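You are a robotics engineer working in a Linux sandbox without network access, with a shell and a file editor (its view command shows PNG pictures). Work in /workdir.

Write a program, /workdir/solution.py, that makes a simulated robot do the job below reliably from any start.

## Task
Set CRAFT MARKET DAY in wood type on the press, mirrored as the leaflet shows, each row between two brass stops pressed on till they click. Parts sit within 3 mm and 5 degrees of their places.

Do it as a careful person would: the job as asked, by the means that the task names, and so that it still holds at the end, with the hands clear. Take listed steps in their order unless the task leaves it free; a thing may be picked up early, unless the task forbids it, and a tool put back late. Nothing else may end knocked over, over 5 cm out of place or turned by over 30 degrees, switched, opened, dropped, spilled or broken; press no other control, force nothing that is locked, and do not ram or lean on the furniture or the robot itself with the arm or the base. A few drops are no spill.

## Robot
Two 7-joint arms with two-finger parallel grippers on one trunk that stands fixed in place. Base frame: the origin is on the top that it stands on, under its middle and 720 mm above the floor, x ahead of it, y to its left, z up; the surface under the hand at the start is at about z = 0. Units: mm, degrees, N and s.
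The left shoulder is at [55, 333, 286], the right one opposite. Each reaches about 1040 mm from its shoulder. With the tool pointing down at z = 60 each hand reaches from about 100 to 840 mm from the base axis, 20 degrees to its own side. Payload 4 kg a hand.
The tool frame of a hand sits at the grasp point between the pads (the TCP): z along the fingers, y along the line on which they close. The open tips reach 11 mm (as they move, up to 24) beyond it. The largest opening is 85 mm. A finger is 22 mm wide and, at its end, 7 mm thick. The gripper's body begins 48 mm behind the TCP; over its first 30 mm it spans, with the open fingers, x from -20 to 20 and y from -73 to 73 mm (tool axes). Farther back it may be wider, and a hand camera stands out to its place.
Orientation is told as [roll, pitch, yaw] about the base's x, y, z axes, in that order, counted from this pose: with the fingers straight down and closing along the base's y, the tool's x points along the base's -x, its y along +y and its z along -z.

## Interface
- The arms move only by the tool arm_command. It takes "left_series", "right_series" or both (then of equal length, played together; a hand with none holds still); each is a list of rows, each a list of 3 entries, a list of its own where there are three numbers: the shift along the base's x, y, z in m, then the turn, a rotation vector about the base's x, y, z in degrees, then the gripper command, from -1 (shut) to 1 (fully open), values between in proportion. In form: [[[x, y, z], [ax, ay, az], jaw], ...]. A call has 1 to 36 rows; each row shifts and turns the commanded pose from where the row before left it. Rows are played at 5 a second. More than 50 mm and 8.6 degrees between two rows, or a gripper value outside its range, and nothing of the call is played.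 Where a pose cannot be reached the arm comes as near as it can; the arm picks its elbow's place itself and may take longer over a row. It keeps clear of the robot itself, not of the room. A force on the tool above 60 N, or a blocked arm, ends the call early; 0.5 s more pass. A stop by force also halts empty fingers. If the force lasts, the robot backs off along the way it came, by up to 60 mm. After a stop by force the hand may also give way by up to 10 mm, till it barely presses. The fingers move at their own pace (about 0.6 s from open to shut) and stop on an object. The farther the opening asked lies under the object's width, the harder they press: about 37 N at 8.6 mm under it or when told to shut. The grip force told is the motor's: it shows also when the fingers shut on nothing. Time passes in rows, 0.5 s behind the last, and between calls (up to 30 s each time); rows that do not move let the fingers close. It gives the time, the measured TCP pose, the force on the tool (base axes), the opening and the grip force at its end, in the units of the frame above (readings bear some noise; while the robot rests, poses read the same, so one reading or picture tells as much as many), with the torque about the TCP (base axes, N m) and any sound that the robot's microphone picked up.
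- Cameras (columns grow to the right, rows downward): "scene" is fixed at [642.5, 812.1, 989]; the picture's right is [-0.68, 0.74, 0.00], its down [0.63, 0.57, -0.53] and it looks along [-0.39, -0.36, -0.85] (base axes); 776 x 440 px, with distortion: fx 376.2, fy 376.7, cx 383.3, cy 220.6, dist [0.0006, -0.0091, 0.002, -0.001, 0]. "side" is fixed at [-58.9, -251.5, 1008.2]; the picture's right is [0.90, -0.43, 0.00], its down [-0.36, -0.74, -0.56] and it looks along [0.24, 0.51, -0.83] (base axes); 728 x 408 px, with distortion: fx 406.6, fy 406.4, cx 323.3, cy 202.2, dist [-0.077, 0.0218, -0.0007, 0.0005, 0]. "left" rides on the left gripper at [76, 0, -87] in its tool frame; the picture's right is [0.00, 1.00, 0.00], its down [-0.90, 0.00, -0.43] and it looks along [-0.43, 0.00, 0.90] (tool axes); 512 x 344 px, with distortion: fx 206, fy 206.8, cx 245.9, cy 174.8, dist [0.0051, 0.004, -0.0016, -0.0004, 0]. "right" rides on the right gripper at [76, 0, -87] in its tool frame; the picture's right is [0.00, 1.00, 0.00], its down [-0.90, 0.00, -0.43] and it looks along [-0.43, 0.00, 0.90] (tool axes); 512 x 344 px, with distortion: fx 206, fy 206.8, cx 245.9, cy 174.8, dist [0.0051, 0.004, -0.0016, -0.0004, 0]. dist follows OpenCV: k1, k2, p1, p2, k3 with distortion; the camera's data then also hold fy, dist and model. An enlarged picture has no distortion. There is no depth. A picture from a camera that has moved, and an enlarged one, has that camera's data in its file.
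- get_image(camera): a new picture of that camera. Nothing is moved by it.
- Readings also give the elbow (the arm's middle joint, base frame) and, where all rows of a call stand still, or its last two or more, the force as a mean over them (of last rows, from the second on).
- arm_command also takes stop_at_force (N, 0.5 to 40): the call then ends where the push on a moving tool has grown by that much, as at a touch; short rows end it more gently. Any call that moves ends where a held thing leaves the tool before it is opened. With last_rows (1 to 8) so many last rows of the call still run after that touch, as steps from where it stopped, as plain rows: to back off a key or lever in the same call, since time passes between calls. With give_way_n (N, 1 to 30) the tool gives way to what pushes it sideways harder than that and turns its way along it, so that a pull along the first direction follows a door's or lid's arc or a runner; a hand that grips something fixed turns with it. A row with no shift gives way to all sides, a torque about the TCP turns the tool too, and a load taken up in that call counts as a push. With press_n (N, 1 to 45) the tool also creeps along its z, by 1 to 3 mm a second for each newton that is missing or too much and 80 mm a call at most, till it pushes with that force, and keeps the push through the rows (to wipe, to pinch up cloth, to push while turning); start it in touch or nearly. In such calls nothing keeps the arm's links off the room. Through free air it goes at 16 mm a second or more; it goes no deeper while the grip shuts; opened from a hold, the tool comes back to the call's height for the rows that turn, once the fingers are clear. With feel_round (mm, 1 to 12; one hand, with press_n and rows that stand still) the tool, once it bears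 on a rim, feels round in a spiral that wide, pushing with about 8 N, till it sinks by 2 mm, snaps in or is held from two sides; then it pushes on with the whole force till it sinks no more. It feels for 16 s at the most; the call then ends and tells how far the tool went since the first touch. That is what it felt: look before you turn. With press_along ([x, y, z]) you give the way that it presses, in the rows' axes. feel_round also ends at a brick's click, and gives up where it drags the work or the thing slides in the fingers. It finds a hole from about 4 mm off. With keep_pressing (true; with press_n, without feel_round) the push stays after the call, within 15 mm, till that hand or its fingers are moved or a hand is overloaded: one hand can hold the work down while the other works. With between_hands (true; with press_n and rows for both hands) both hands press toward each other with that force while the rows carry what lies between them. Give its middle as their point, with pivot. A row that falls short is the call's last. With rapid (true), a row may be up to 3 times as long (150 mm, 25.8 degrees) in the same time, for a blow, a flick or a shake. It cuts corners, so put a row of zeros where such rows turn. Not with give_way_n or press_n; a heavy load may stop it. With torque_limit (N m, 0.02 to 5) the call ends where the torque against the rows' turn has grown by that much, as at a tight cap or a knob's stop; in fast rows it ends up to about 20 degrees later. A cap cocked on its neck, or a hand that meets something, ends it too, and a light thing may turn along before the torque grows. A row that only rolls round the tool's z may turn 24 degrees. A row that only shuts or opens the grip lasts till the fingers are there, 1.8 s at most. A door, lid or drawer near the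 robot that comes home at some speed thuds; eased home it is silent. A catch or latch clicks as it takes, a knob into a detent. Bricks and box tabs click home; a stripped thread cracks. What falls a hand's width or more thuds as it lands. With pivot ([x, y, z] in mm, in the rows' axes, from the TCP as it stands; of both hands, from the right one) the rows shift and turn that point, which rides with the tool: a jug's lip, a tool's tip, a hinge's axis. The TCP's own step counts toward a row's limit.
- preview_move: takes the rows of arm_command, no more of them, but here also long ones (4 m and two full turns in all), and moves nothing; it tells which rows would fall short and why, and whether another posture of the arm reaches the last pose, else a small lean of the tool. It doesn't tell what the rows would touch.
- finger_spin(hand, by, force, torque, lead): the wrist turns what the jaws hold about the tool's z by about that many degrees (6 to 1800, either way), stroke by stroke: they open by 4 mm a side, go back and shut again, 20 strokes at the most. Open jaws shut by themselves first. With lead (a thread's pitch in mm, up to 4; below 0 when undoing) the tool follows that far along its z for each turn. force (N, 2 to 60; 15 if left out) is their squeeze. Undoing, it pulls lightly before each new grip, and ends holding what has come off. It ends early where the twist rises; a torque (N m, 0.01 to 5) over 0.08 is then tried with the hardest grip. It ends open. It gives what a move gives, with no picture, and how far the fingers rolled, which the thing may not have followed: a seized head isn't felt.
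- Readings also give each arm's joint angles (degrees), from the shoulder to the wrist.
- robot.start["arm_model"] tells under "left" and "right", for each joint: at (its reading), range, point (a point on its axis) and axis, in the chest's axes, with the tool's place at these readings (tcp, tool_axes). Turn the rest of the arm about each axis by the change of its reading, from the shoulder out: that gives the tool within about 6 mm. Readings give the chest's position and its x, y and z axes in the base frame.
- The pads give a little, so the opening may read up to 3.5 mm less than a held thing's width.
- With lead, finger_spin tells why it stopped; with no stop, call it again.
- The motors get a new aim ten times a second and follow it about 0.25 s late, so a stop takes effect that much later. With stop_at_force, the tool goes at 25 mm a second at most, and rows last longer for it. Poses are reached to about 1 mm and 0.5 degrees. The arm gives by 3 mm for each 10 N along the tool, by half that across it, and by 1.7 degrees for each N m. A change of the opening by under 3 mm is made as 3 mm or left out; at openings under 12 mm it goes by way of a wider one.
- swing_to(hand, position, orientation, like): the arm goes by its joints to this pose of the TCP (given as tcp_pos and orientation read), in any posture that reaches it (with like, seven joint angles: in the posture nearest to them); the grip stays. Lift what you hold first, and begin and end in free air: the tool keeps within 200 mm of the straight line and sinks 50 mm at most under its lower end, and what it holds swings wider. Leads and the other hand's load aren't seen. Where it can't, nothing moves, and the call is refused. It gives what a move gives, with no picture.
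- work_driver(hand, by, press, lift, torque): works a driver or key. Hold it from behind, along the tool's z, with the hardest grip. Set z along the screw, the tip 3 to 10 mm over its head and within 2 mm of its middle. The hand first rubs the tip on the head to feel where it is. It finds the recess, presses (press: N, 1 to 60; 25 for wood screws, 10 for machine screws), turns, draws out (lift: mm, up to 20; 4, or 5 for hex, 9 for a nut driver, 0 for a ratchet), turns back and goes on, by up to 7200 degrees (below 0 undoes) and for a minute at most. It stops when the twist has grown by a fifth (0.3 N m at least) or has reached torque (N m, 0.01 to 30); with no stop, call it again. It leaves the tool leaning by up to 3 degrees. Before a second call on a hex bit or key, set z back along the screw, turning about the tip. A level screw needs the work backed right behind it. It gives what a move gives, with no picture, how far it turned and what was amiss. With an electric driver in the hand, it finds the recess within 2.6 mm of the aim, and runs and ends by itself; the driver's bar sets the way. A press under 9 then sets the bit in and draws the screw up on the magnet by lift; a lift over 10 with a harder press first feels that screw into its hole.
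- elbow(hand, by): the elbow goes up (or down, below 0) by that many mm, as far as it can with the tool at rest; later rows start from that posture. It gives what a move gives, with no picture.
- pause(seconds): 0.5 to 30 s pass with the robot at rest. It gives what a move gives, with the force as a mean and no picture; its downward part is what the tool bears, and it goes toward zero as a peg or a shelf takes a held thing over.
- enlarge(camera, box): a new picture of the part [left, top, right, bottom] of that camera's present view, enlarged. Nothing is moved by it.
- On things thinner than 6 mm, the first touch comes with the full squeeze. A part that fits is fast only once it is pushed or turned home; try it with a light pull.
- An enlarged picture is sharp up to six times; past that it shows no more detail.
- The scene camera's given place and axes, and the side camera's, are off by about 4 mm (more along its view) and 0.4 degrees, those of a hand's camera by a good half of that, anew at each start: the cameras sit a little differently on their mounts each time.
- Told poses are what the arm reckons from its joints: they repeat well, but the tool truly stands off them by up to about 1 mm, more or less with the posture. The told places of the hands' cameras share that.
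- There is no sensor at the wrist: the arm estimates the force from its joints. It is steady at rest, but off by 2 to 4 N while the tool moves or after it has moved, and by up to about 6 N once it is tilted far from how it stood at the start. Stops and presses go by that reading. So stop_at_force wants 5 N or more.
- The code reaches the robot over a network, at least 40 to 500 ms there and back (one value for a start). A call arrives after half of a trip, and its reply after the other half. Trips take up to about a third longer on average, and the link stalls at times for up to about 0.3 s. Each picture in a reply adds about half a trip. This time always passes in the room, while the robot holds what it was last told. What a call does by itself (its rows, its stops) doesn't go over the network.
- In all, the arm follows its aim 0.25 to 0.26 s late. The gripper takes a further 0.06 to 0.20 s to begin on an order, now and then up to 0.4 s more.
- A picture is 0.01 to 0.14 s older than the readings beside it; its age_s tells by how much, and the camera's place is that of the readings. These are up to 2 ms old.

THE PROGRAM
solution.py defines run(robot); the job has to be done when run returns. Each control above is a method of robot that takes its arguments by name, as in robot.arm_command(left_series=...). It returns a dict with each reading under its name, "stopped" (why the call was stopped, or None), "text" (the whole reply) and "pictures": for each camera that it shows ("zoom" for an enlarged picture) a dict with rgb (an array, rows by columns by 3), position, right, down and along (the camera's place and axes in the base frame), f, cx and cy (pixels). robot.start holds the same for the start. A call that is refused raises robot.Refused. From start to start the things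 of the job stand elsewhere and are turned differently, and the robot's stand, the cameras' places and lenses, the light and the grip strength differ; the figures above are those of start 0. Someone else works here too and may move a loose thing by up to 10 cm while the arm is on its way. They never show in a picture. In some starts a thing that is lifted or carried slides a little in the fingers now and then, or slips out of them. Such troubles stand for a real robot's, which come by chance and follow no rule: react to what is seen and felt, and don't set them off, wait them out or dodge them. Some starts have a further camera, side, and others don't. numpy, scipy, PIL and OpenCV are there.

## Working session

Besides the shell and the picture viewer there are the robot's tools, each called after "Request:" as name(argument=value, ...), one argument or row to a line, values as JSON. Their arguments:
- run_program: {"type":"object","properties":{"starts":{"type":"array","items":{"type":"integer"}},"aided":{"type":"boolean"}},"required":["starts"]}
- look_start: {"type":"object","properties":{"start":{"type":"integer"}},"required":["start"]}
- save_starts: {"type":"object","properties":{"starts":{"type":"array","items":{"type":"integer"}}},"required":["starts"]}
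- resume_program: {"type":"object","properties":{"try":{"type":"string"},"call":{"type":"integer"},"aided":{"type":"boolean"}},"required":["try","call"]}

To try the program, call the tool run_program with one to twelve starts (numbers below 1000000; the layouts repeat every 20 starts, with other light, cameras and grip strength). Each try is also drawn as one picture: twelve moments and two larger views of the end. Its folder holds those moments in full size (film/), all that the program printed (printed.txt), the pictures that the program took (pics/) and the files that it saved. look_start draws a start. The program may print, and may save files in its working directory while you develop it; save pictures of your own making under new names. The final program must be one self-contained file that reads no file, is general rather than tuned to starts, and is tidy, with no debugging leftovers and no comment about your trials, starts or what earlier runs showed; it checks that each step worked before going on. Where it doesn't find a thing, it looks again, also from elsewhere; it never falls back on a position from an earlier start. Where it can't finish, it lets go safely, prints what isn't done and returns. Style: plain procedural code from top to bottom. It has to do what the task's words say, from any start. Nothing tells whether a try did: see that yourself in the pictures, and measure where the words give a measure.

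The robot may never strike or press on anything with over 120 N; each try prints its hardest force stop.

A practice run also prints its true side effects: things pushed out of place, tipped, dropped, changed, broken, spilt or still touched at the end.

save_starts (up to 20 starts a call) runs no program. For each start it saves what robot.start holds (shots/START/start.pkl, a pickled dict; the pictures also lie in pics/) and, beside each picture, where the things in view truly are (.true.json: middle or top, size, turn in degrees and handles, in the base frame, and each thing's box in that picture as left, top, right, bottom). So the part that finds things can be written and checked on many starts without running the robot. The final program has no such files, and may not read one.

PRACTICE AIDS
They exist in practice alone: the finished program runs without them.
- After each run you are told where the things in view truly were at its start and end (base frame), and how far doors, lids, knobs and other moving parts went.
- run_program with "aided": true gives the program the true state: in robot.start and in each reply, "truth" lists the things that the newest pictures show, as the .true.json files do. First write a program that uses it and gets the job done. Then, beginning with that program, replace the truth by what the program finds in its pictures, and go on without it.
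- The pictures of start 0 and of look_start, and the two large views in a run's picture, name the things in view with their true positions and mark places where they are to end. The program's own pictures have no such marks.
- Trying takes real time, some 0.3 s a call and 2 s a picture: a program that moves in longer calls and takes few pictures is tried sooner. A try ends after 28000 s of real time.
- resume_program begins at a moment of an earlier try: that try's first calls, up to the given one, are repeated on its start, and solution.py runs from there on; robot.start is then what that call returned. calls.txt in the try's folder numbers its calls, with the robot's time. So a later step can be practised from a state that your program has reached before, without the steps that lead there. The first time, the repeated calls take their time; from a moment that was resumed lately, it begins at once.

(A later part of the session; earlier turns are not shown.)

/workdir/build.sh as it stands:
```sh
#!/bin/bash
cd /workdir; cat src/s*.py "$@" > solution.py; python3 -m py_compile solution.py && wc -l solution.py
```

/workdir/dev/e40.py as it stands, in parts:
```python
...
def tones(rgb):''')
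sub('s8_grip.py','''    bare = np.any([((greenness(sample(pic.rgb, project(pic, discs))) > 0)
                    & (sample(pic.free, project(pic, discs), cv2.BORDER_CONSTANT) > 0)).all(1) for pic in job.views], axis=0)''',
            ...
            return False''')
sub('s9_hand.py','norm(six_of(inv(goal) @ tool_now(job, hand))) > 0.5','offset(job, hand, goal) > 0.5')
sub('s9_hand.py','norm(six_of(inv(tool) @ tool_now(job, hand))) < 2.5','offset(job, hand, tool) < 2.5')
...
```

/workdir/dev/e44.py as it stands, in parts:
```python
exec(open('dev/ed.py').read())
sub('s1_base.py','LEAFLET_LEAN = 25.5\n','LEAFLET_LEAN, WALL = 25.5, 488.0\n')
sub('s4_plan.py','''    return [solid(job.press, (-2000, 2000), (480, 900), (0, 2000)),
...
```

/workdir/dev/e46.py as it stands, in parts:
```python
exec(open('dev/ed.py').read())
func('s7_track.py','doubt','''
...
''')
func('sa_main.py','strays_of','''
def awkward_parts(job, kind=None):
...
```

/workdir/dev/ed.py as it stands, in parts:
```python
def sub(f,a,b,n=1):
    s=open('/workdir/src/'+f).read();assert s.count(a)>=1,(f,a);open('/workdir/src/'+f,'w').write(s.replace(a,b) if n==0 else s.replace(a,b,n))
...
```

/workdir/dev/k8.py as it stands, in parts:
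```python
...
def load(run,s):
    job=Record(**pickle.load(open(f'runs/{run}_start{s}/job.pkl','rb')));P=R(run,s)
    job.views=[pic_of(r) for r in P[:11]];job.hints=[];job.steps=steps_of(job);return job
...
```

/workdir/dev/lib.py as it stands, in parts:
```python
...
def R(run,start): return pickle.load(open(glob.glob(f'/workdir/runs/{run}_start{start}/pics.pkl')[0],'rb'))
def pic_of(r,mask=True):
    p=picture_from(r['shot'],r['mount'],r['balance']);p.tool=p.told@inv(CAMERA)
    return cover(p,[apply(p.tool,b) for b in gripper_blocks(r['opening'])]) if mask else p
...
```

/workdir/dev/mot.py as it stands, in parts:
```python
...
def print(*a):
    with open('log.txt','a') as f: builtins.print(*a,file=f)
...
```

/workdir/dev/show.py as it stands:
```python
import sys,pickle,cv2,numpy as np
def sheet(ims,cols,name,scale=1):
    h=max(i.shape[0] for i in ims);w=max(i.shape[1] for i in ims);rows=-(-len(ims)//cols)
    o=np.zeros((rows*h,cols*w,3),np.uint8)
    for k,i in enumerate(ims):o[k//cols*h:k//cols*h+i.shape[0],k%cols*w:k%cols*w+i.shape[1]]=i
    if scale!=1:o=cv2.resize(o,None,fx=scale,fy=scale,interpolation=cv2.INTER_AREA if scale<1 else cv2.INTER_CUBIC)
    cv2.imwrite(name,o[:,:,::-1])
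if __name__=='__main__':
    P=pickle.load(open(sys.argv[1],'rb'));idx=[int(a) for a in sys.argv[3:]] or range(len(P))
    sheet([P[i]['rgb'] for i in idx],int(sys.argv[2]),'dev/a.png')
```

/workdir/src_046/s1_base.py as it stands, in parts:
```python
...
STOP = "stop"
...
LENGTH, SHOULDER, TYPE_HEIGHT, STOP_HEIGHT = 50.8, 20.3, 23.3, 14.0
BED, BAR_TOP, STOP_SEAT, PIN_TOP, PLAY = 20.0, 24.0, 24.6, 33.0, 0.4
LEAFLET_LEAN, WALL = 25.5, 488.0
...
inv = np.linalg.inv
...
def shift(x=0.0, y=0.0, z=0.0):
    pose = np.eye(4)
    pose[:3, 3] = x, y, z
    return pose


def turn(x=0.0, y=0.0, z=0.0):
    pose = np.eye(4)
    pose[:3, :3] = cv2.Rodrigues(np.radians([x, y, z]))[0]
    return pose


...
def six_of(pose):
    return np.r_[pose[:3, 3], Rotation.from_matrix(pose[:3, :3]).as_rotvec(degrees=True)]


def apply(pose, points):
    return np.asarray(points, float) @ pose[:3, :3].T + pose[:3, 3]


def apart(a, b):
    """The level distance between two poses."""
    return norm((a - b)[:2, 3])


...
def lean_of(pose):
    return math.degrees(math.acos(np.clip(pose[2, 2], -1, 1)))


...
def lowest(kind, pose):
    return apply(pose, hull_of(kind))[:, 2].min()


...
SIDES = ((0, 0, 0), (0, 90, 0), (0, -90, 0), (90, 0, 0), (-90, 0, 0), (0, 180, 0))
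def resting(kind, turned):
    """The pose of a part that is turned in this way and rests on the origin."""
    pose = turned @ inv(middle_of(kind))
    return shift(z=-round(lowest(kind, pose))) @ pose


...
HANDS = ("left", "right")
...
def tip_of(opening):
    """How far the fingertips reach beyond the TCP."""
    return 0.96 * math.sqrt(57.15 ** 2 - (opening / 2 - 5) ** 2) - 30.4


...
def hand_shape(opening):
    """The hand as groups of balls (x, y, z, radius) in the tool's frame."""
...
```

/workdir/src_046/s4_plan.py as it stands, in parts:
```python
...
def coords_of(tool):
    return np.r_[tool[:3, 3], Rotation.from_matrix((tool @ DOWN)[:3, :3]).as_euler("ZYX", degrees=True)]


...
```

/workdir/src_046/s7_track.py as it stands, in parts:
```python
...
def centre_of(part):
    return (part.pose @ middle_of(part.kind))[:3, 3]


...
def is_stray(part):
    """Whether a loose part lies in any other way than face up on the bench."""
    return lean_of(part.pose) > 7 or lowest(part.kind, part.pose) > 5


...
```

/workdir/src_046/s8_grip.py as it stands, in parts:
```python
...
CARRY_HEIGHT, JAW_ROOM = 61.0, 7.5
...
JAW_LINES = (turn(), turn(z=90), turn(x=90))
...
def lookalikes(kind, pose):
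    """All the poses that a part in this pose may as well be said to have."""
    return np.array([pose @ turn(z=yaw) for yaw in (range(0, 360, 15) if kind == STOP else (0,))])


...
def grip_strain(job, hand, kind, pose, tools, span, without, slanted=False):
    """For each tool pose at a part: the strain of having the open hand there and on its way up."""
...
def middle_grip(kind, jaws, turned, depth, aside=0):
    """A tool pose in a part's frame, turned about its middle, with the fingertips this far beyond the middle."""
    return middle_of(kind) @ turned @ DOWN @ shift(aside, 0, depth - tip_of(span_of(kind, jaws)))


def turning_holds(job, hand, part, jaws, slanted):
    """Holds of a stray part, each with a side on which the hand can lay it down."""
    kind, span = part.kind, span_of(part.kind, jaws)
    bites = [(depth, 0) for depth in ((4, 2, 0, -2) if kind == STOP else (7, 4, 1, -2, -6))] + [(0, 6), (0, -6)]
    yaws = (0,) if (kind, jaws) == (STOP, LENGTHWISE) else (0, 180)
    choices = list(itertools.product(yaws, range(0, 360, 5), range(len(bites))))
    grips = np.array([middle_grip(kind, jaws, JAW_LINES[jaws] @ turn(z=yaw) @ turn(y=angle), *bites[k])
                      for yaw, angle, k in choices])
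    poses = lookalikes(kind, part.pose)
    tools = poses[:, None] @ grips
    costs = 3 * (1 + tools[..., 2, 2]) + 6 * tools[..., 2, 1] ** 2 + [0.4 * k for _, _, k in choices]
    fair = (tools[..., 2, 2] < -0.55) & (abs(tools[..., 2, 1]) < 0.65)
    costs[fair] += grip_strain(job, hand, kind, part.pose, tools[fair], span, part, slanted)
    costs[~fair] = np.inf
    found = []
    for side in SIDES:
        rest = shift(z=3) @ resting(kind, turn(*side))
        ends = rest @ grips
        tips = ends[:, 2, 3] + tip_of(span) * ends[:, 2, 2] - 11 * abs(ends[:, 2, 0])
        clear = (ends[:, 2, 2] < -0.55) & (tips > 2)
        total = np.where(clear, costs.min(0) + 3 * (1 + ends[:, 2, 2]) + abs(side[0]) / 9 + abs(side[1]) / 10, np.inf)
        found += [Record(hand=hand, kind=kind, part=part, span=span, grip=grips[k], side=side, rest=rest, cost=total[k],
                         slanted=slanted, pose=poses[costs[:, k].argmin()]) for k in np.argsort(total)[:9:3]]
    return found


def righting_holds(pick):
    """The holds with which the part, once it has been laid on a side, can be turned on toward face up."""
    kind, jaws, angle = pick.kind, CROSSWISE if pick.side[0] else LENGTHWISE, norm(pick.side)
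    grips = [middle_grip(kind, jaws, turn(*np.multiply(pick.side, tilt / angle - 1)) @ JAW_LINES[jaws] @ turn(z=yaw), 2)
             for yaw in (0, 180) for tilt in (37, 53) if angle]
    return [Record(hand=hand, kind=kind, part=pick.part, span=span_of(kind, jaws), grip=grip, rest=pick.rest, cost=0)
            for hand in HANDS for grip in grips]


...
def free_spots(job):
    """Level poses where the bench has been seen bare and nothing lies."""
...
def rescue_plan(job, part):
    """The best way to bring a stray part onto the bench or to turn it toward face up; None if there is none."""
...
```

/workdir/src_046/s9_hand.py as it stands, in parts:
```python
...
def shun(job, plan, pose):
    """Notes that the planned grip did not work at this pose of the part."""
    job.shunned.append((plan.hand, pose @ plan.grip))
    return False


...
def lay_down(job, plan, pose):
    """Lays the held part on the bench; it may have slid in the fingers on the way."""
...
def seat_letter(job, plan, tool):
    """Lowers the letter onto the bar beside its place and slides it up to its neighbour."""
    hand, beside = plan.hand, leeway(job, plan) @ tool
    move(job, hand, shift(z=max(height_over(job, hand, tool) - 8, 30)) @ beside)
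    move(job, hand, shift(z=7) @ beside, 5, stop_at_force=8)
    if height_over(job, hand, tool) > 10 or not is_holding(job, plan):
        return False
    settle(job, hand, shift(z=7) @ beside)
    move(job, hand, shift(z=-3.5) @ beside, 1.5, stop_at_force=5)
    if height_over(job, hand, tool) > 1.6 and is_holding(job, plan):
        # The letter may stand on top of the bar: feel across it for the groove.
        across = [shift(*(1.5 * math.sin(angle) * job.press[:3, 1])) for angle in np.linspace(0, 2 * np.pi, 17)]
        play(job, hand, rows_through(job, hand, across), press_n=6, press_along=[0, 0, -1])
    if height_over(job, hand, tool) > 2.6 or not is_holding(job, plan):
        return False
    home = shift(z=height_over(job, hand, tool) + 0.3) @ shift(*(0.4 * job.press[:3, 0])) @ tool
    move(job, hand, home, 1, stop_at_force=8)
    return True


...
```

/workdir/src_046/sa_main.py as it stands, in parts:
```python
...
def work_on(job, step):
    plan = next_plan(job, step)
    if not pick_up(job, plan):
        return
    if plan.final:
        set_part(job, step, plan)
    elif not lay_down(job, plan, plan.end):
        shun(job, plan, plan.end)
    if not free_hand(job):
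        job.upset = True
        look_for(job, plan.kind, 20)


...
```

```bash
cd /workdir && sed -n '/857.0  763 p101\] !stray/,/930.5  833 p105\] !plan/p' runs/048_start150/log.txt | cut -c1-170 | head -40; cat > dev/m8.py <<'E'
exec(open('/workdir/dev/lib.py').read())
import warnings;warnings.simplefilter('ignore')
P=R('048',150)
job=Record(**pickle.load(open('runs/048_start150/job.pkl','rb')));job.views=[pic_of(r) for r in P[:11]];job.hints=[]
r=P[103]
job.placed=[Record(kind=k,pose=p,goal=p) for k,p in r['placed']];job.loose=[Record(kind=k,pose=p,range=0) for k,p in r['loose']]
for p in job.loose: print(p.kind,apply(inv(job.press),centre_of(p)),lean_of(p.pose))
print('leaflet',six_of(inv(job.press)@job.leaflet))
part=[p for p in job.loose if is_stray(p)][0]
for hand in HANDS:
    o=turning_holds(job,hand,part,0,False)
    print(hand,[(h.side,round(h.cost,1)) for h in o if np.isfinite(h.cost)])
    pick=Record(kind=STOP,side=(0,90,0),part=part,rest=shift(z=3)@resting(STOP,turn(y=90)))
    for put in righting_holds(pick):
        if put.hand==hand:
            ps=lookalikes(STOP,part.pose);t=ps@put.grip;k=t[:,2,2].argmin()
            print('   ',coords_of(inv(job.press)@t[k]).round(),grip_strain(job,hand,STOP,part.pose,t[k:k+1],20,part),grip_strain(job,hand,STOP,part.pose,shift(z=3)@t[k:k+1],20,part))
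p=rescue_plan(job,part);print(p.cost,coords_of(inv(job.press)@p.start@p.grip),coords_of(inv(job.press)@p.end@p.grip))
E
python3 dev/m8.py
```

```text
[ 857.0  763 p101] !stray stop [-253.   46.   10. -111.  -29. -111.] lean 90 low 0.1
[ 857.0  763 p101] ! WARNING Gimbal lock detected. Setting third angle to zero since it is not possible to un solution.py 2348 ['g', '_resc', '_plan', 'coords_of']
[ 857.0  763 p101] !plan relay stop left 11.08 20 [-20.   0.   7.   0. -90.   0.] [-247.   49.   30.   30.    0.    0.] [-320.   80.   33.   30.    0.    0.]
[ 868.7  771 p101]     elbow {'hand': 'left', 'by': 50.911158530932425} [285.1, 401.0, 634.0] [241.1, 437.9, 650.0] None
[ 871.9  772 p101]    travel left [-247.   49.   91.   30.    0.    0.] True [-18.  32.  36. 116. -28.  41. -48.] 
[ 871.9  773 p102]   again stop [-0.07  0.2   0.18 -0.26 -0.01  0.  ]
[ 875.2  775 p102]     play left {'stop_at_force': 8} [-0.75 -0.4  -0.31] [2.8, 0.6, -0.9] 28.5 []
[ 877.7  777 p102]   picked True 19.8 [ 0.34  0.07  0.09  0.02  0.08 -0.54]
[ 879.2  779 p102]    travel left [-320.   80.   91.   30.    0.    0.] True [-24.  39.  35. 103. -29.  48. -46.] 0
[ 883.3  784 p102]     play left {'stop_at_force': 6} [-73.37  30.65  -0.31] [1.6, -0.2, 0.2] 19.8 ['stopped in row 13 (left hand): the force on the tool changed']
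[ 885.3  786 p102] STEP the left stop of CRAFT
[ 890.6  791 p102]     elbow {'hand': 'left', 'by': 80.82299117078253} [-39.0, 663.0, 524.1] [82.9, 637.1, 572.0] None
[ 894.2  791 p102]    travel left [-384.   16.   52. -135.   50.    0.] True [-88.  62. -12.  77. -30.  76. 142.] 
[ 894.2  792 p103]   again stop [-0.31  0.5   1.99 -0.57  0.03 -0.  ]
[ 894.2  798 p103] !stray stop [-325.   78.   10.  -24.   88.   24.] lean 90 low 0.3
[ 894.2  798 p103] !plan relay stop left 10.99 20 [-20.   0.   7.   0. -90.   0.] [-319.   81.   31.   31.    0.    0.] [-240.   40.   33.   30.    0.    0.]
[ 904.8  805 p103]     elbow {'hand': 'left', 'by': 64.42769516215765} [326.0, 430.0, 596.0] [259.1, 480.1, 625.1] None
[ 908.1  806 p103]    travel left [-319.   81.   91.   31.    0.    0.] True [-28.  38.  30. 102. -25.  47. -50.] 
[ 908.1  807 p104]   again stop [ 0.18  0.11  0.05 -0.35  0.01 -0.  ]
[ 911.1  809 p104]     play left {'stop_at_force': 8} [-1.03 -0.46 -0.06] [0.0, 0.6, 1.3] 27.5 []
[ 913.5  811 p104]   picked True 19.8 [ 0.27  0.04  0.25  0.04 -0.27 -0.18]
[ 914.9  813 p104]    travel left [-240.   40.   91.   30.    0.    0.] True [-22.  30.  31. 119. -25.  38. -51.] 0
[ 919.0  818 p104]     play left {'stop_at_force': 6} [ 77.9  -41.31  -0.26] [0.3, 1.3, -1.0] 19.5 ['stopped in row 13 (left hand): the force on the tool changed']
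[ 920.9  820 p104] STEP the left stop of CRAFT
[ 926.1  825 p104]     elbow {'hand': 'left', 'by': 75.48821528912424} [-3.0, 641.1, 561.9] [99.0, 604.1, 603.0] None
[ 930.5  826 p104]    travel left [-327.   17.   52. -165.   50.    0.] True [-81.  66. -19.  69. -11.  88. 146.] 
[ 930.5  827 p105]   again stop [-0.15  9.43  0.86  0.26  0.03  0.  ]
[ 930.5  833 p105] !stray stop [-250.   45.   10.  -23.   88.   23.] lean 90 low 0.1
[ 930.5  833 p105] !plan relay stop left 11.08 20 [-20.   0.   7.   0. -90.   0.] [-244.   49.   30.   30.    0.    0.] [-320.   80.   33.   30.    0.    0.]
stop [-233.44  -98.6     7.17] 0.012089691495225664
stop [-226.82  -53.59    7.29] 0.012870572415586916
stop [-318.56   81.49   10.3 ] 90.02759792801871
leaflet [-412.  189.    0.    0.    0.   12.]
left [((0, 0, 0), np.float64(3.0)), ((0, 90, 0), np.float64(9.0)), ((0, 90, 0), np.float64(9.1)), ((0, 90, 0), np.float64(9.4)), ((0, -90, 0), np.float64(9.0)), ((0, -90, 0), np.float64(9.1)), ((0, -90, 0), np.float64(9.4)), ((0, 180, 0), np.float64(21.0)), ((0, 180, 0), np.float64(21.0)), ((0, 180, 0), np.float64(21.3))]
    [-307.   88.   28.   31.   37.   -0.] [1.03] [0.]
    [-303.   91.   24.   31.   53.   -0.] [inf] [inf]
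    [-307.   88.   28. -149.  -37.    0.] [inf] [inf]
    [-303.   91.   24. -149.  -53.    0.] [inf] [inf]
right []
    [-307.   88.   28.   31.   37.   -0.] [inf] [inf]
    [-303.   91.   24.   31.   53.   -0.] [inf] [inf]
    [-307.   88.   28. -149.  -37.    0.] [inf] [inf]
    [-303.   91.   24. -149.  -53.    0.] [inf] [inf]
10.989940745779558 [-318.56   81.49   30.56   30.57    0.03    0.  ] [-240.     40.     33.25   30.      0.      0.  ]
```

```bash
cd /workdir && cat > dev/e1.py <<'E'
exec(open('dev/ed.py').read())
f='s8_grip.py'
sub(f,'''    found = []
    for side in SIDES:
        rest = shift(z=3) @ resting(kind, turn(*side))
        ends = rest @ grips
        tips = ends[:, 2, 3] + tip_of(span) * ends[:, 2, 2] - 11 * abs(ends[:, 2, 0])
        clear = (ends[:, 2, 2] < -0.55) & (tips > 2)
''','''    found, shape = [], np.vstack(hand_shape(round(span + JAW_ROOM)))
    for side in SIDES:
        rest = shift(z=3) @ resting(kind, turn(*side))
        ends = rest @ grips
        over_bench = ends[:, 2, 3] + (ends[:, 2, :3] @ shape[:, :3].T - shape[:, 3]).min(1)
        clear = (ends[:, 2, 2] < -0.55) & (over_bench > 2)
''')
sub(f,'''    grips = [middle_grip(kind, jaws, turn(*np.multiply(pick.side, tilt / angle - 1)) @ JAW_LINES[jaws] @ turn(z=yaw), 2)
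             for yaw in (0, 180) for tilt in (37, 53) if angle]
''','''    grips = [middle_grip(kind, jaws, turn(*np.multiply(pick.side, 45 / angle - 1)) @ JAW_LINES[jaws] @ turn(z=yaw), 2)
             for yaw in (0, 180) if angle]
''')
sub('sa_main.py','''    elif not lay_down(job, plan, plan.end):
        shun(job, plan, plan.end)
''','''    elif not lay_down(job, plan, plan.end) or lean_of(plan.end) > 45:
        shun(job, plan, plan.end)
''')
sub('s9_hand.py','"""Notes that the planned grip did not work at this pose of the part."""','"""Notes that the planned grip is not to be tried again at this pose of the part."""')
sub('s9_hand.py','shift(*(0.4 * job.press[:3, 0])) @ tool','shift(*(0.2 * job.press[:3, 0])) @ tool')
sub('s1_base.py','20.0, 24.0, 24.6, 33.0, 0.4','20.0, 24.0, 24.6, 33.0, 0.5')
E
python3 dev/e1.py && python3 dev/m8.py | tail -12; cat dev/m5.py; python3 dev/m7.py | tail -1
```

```text
stop [-233.44  -98.6     7.17] 0.012089691495225664
stop [-226.82  -53.59    7.29] 0.012870572415586916
stop [-318.56   81.49   10.3 ] 90.02759792801871
leaflet [-412.  189.    0.    0.    0.   12.]
left [((0, 90, 0), np.float64(9.0)), ((0, 90, 0), np.float64(9.1)), ((0, 90, 0), np.float64(9.4)), ((0, -90, 0), np.float64(9.0)), ((0, -90, 0), np.float64(9.1)), ((0, -90, 0), np.float64(9.4)), ((0, 180, 0), np.float64(21.0)), ((0, 180, 0), np.float64(21.0)), ((0, 180, 0), np.float64(21.3))]
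    [-305.   89.   26.   31.   45.   -0.] [inf] [inf]
    [-305.   89.   26. -149.  -45.    0.] [inf] [inf]
right []
    [-305.   89.   26.   31.   45.   -0.] [inf] [inf]
    [-305.   89.   26. -149.  -45.    0.] [inf] [inf]
11.396151835674445 [-318.56   81.49   30.56   30.57    0.03    0.  ] [-240.     40.     33.25   30.      0.      0.  ]
exec(open('/workdir/dev/lib.py').read())
import warnings;warnings.simplefilter('ignore')
for run,s in (('024',78),('022',56),('022',58),('024',62)):
    job=Record(**pickle.load(open(f'runs/{run}_start{s}/job.pkl','rb')));job.views=[pic_of(r) for r in R(run,s)[:11]];job.hints=[]
    pp=lambda p:coords_of(inv(job.press)@p).round()
    old=dict(job.home);job.home={h:home_of(job,h) for h in HANDS}
    print(s,coords_of(job.press).round()[:4],[(pp(old[h])[:4].tolist(),pp(job.home[h])[:4].tolist()) for h in HANDS])
    print('  views',[[round(float(viewpoints(job,h,apply(job.press,(x,y,20)),d,sl)[1].min()),1) for h in HANDS] for (x,y),d,sl in [(p,320,0) for p in SURVEY]+[(p,280,50) for p in UNDER_ROLLER]+[((0,0),250,0)]])
    job.steps=steps_of(job);costs=[]
    for st in job.steps:
        p=choose_plan(job,st.kind,st.goal)
        if p is None: costs.append(None);continue
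        costs.append((round(float(p.cost),1),p.hand[0]+('' if p.final else 'R')));forget(job,p.part);job.placed.append(Record(**vars(st),pose=st.goal))
    print('  ',' '.join(f'{c[0]}{c[1]}' if c else 'NONE' for c in costs))
PLAN ('right', np.float64(14.587016291591333), array([236., 464.,  30.,  92., -25.,   0.]), False)
```

```bash
cd /workdir && cat > dev/m9.py <<'E'
exec(open('/workdir/dev/lib.py').read())
import warnings;warnings.simplefilter('ignore')
rng=np.random.default_rng(int(sys.argv[1]))
for run,s in eval(sys.argv[2]):
    job=Record(**pickle.load(open(f'runs/{run}_start{s}/job.pkl','rb')));job.views=[pic_of(r) for r in R(run,s)[:11]];job.hints=[]
    spots=[p for p in free_spots(job) if apart(p,job.press)<420];out=[]
    for kind,side in [(k,sd) for k in ('F','M') for sd in SIDES[1:]]+[(STOP,sd) for sd in (SIDES[1],SIDES[1],SIDES[5],SIDES[5])]:
        pose=spots[rng.integers(len(spots))]@turn(z=rng.uniform(0,360))@resting(kind,turn(*side));chain=[];job.shunned=[]
        for _ in range(6):
            part=Record(kind=kind,pose=pose,range=np.inf)
            if not is_stray(part): break
            job.loose.append(part);p=rescue_plan(job,part);job.loose.pop()
            if p is None: chain.append('NONE');break
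            pose=shift(z=-lowest(kind,p.end))@p.end;chain.append(str(round(lean_of(pose))))
            if lean_of(p.end)>45: shun(job,p,p.end)
        out.append(f'{kind}{side[0]},{side[1]}:'+'>'.join(chain))
    print(s,' '.join(out),flush=True)
E
(timeout 560 python3 dev/m9.py 1 "[('048',150),('048',178),('048',166)]" > /tmp/a.txt &  timeout 560 python3 dev/m9.py 2 "[('048',176),('048',161),('048',159)]" > /tmp/b.txt; wait); cat /tmp/a.txt /tmp/b.txt
```

```text
150 F0,90:90>0 F0,-90:90>0 F90,0:0 F-90,0:0 F0,180:90>0 M0,90:0 M0,-90:0 M90,0:0 M-90,0:0 M0,180:90>0 stop0,90:0 stop0,90:90>0 stop0,180:90>0 stop0,180:90>0
178 F0,90:90>0 F0,-90:0 F90,0:0 F-90,0:90>0 F0,180:90>0 M0,90:0 M0,-90:0 M90,0:0 M-90,0:90>0 M0,180:90>0 stop0,90:0 stop0,90:90>0 stop0,180:90>0 stop0,180:90>0
166 F0,90:90>0 F0,-90:90>0 F90,0:0 F-90,0:0 F0,180:90>0 M0,90:90>0 M0,-90:90>0 M90,0:90>0 M-90,0:90>0 M0,180:90>0 stop0,90:0 stop0,90:0 stop0,180:90>0 stop0,180:90>0
176 F0,90:0 F0,-90:0 F90,0:0 F-90,0:0 F0,180:90>0 M0,90:0 M0,-90:0 M90,0:90>0 M-90,0:90>0 M0,180:90>0 stop0,90:0 stop0,90:0 stop0,180:90>0 stop0,180:90>0
161 F0,90:90>0 F0,-90:0 F90,0:90>0 F-90,0:0 F0,180:90>0 M0,90:90>0 M0,-90:0 M90,0:0 M-90,0:90>0 M0,180:90>0 stop0,90:90>0 stop0,90:90>0 stop0,180:90>0 stop0,180:90>0
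159 F0,90:0 F0,-90:0 F90,0:0 F-90,0:90>0 F0,180:90>0 M0,90:0 M0,-90:0 M90,0:90>0 M-90,0:0 M0,180:90>0 stop0,90:0 stop0,90:0 stop0,180:90>0 stop0,180:90>0
```

```bash
cd /workdir && awk 'length>120' src/s*.py; python3 dev/unused.py; rm -rf src_049; cp -r src src_049; ./build.sh; grep -n -E 'open\(|pickle|truth|print\(|import ' solution.py; grep -n '#' solution.py | grep -v -- '-----' | cut -c1-150; tail -c 200 solution.py
```

```text
unused global _
unused def run
2274 solution.py
7:import collections
8:import functools
9:import itertools
10:import math
11:from types import SimpleNamespace as Record
13:import cv2
14:import numpy as np
15:from scipy.optimize import least_squares
16:from scipy.sparse.csgraph import dijkstra
17:from scipy.spatial import cKDTree
18:from scipy.spatial.transform import Rotation
2267:        print("Gave up:", repr(trouble))
2268:        print("Not done:", ", ".join(step.name for step in open_steps(job)) or "the whole job")
2274:        print("The hands could not be taken away:", repr(trouble))
28:# Outlines of the mirrored glyphs as seen from above; a second outline is a hole.
53:# A row fills the room between its two stops, which gives the places of the pins.
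145:# The turns that bring a part from face up onto each of its sides.
213:# Colour weights that are higher on the inner side of an edge than on its outer side.
224:    # Glare is not equally bright in all pictures.
316:        # Seen at a flat angle, the glyph hides the far edges of the top.
377:    # Brass mirrors light and dark things, so only its hue counts, unless it mirrors a lamp and looks white.
531:        # One sight of the bench behind a point outweighs sights of things that stand before it.
565:    # In strong light the wood turns white, so a very bright pixel counts as warm too.
629:    # From afar it is hard to tell that a stop lies on its side.
654:    # Parts that touch make one lump; the second round finds what is left of it.
746:    # White may be wood in strong light, but on the press it is mostly steel.
790:    # The colours hardly tell which way round a block lies; its groove and its glyph do.
901:    # A hand that comes into line with the forearm lets the wrist flip over.
926:    # The true elbow swings sideways as the hand turns.
1038:    # Yaws are counted so that they tell how far the wrist is wound.
1123:                # The opening tells whether the hand is empty only once the fingers have come to rest.
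1169:    # A wrist that is wound to near its limit needs the elbow a little to the side.
1209:    # Moves are commanded in the arm's own reckoning, which differs a little from the camera's.
1266:    # An arm that is stuck is unwound where it is, to the nearest pose with plenty of room.
1565:# The fingers close along one of a part's axes.
1873:    # The fingers come down within the plane of their pads.
1998:    # The arm knows the height better than a camera that looks from above.
2021:        # The letter may stand on top of the bar: feel across it for the groove.
2068:        # A stop that has slipped out of the fingers over its pin may have dropped onto it.
2173:        # All letters are looked over before the last stops close the rows, and again at the end.
2210:        # A part for which there is no grip may lie otherwise than it seemed from afar.
 whole job")
    try:
        free_hand(job)
        for hand in HANDS:
            park(job, hand)
    except Exception as trouble:
        print("The hands could not be taken away:", repr(trouble))
```

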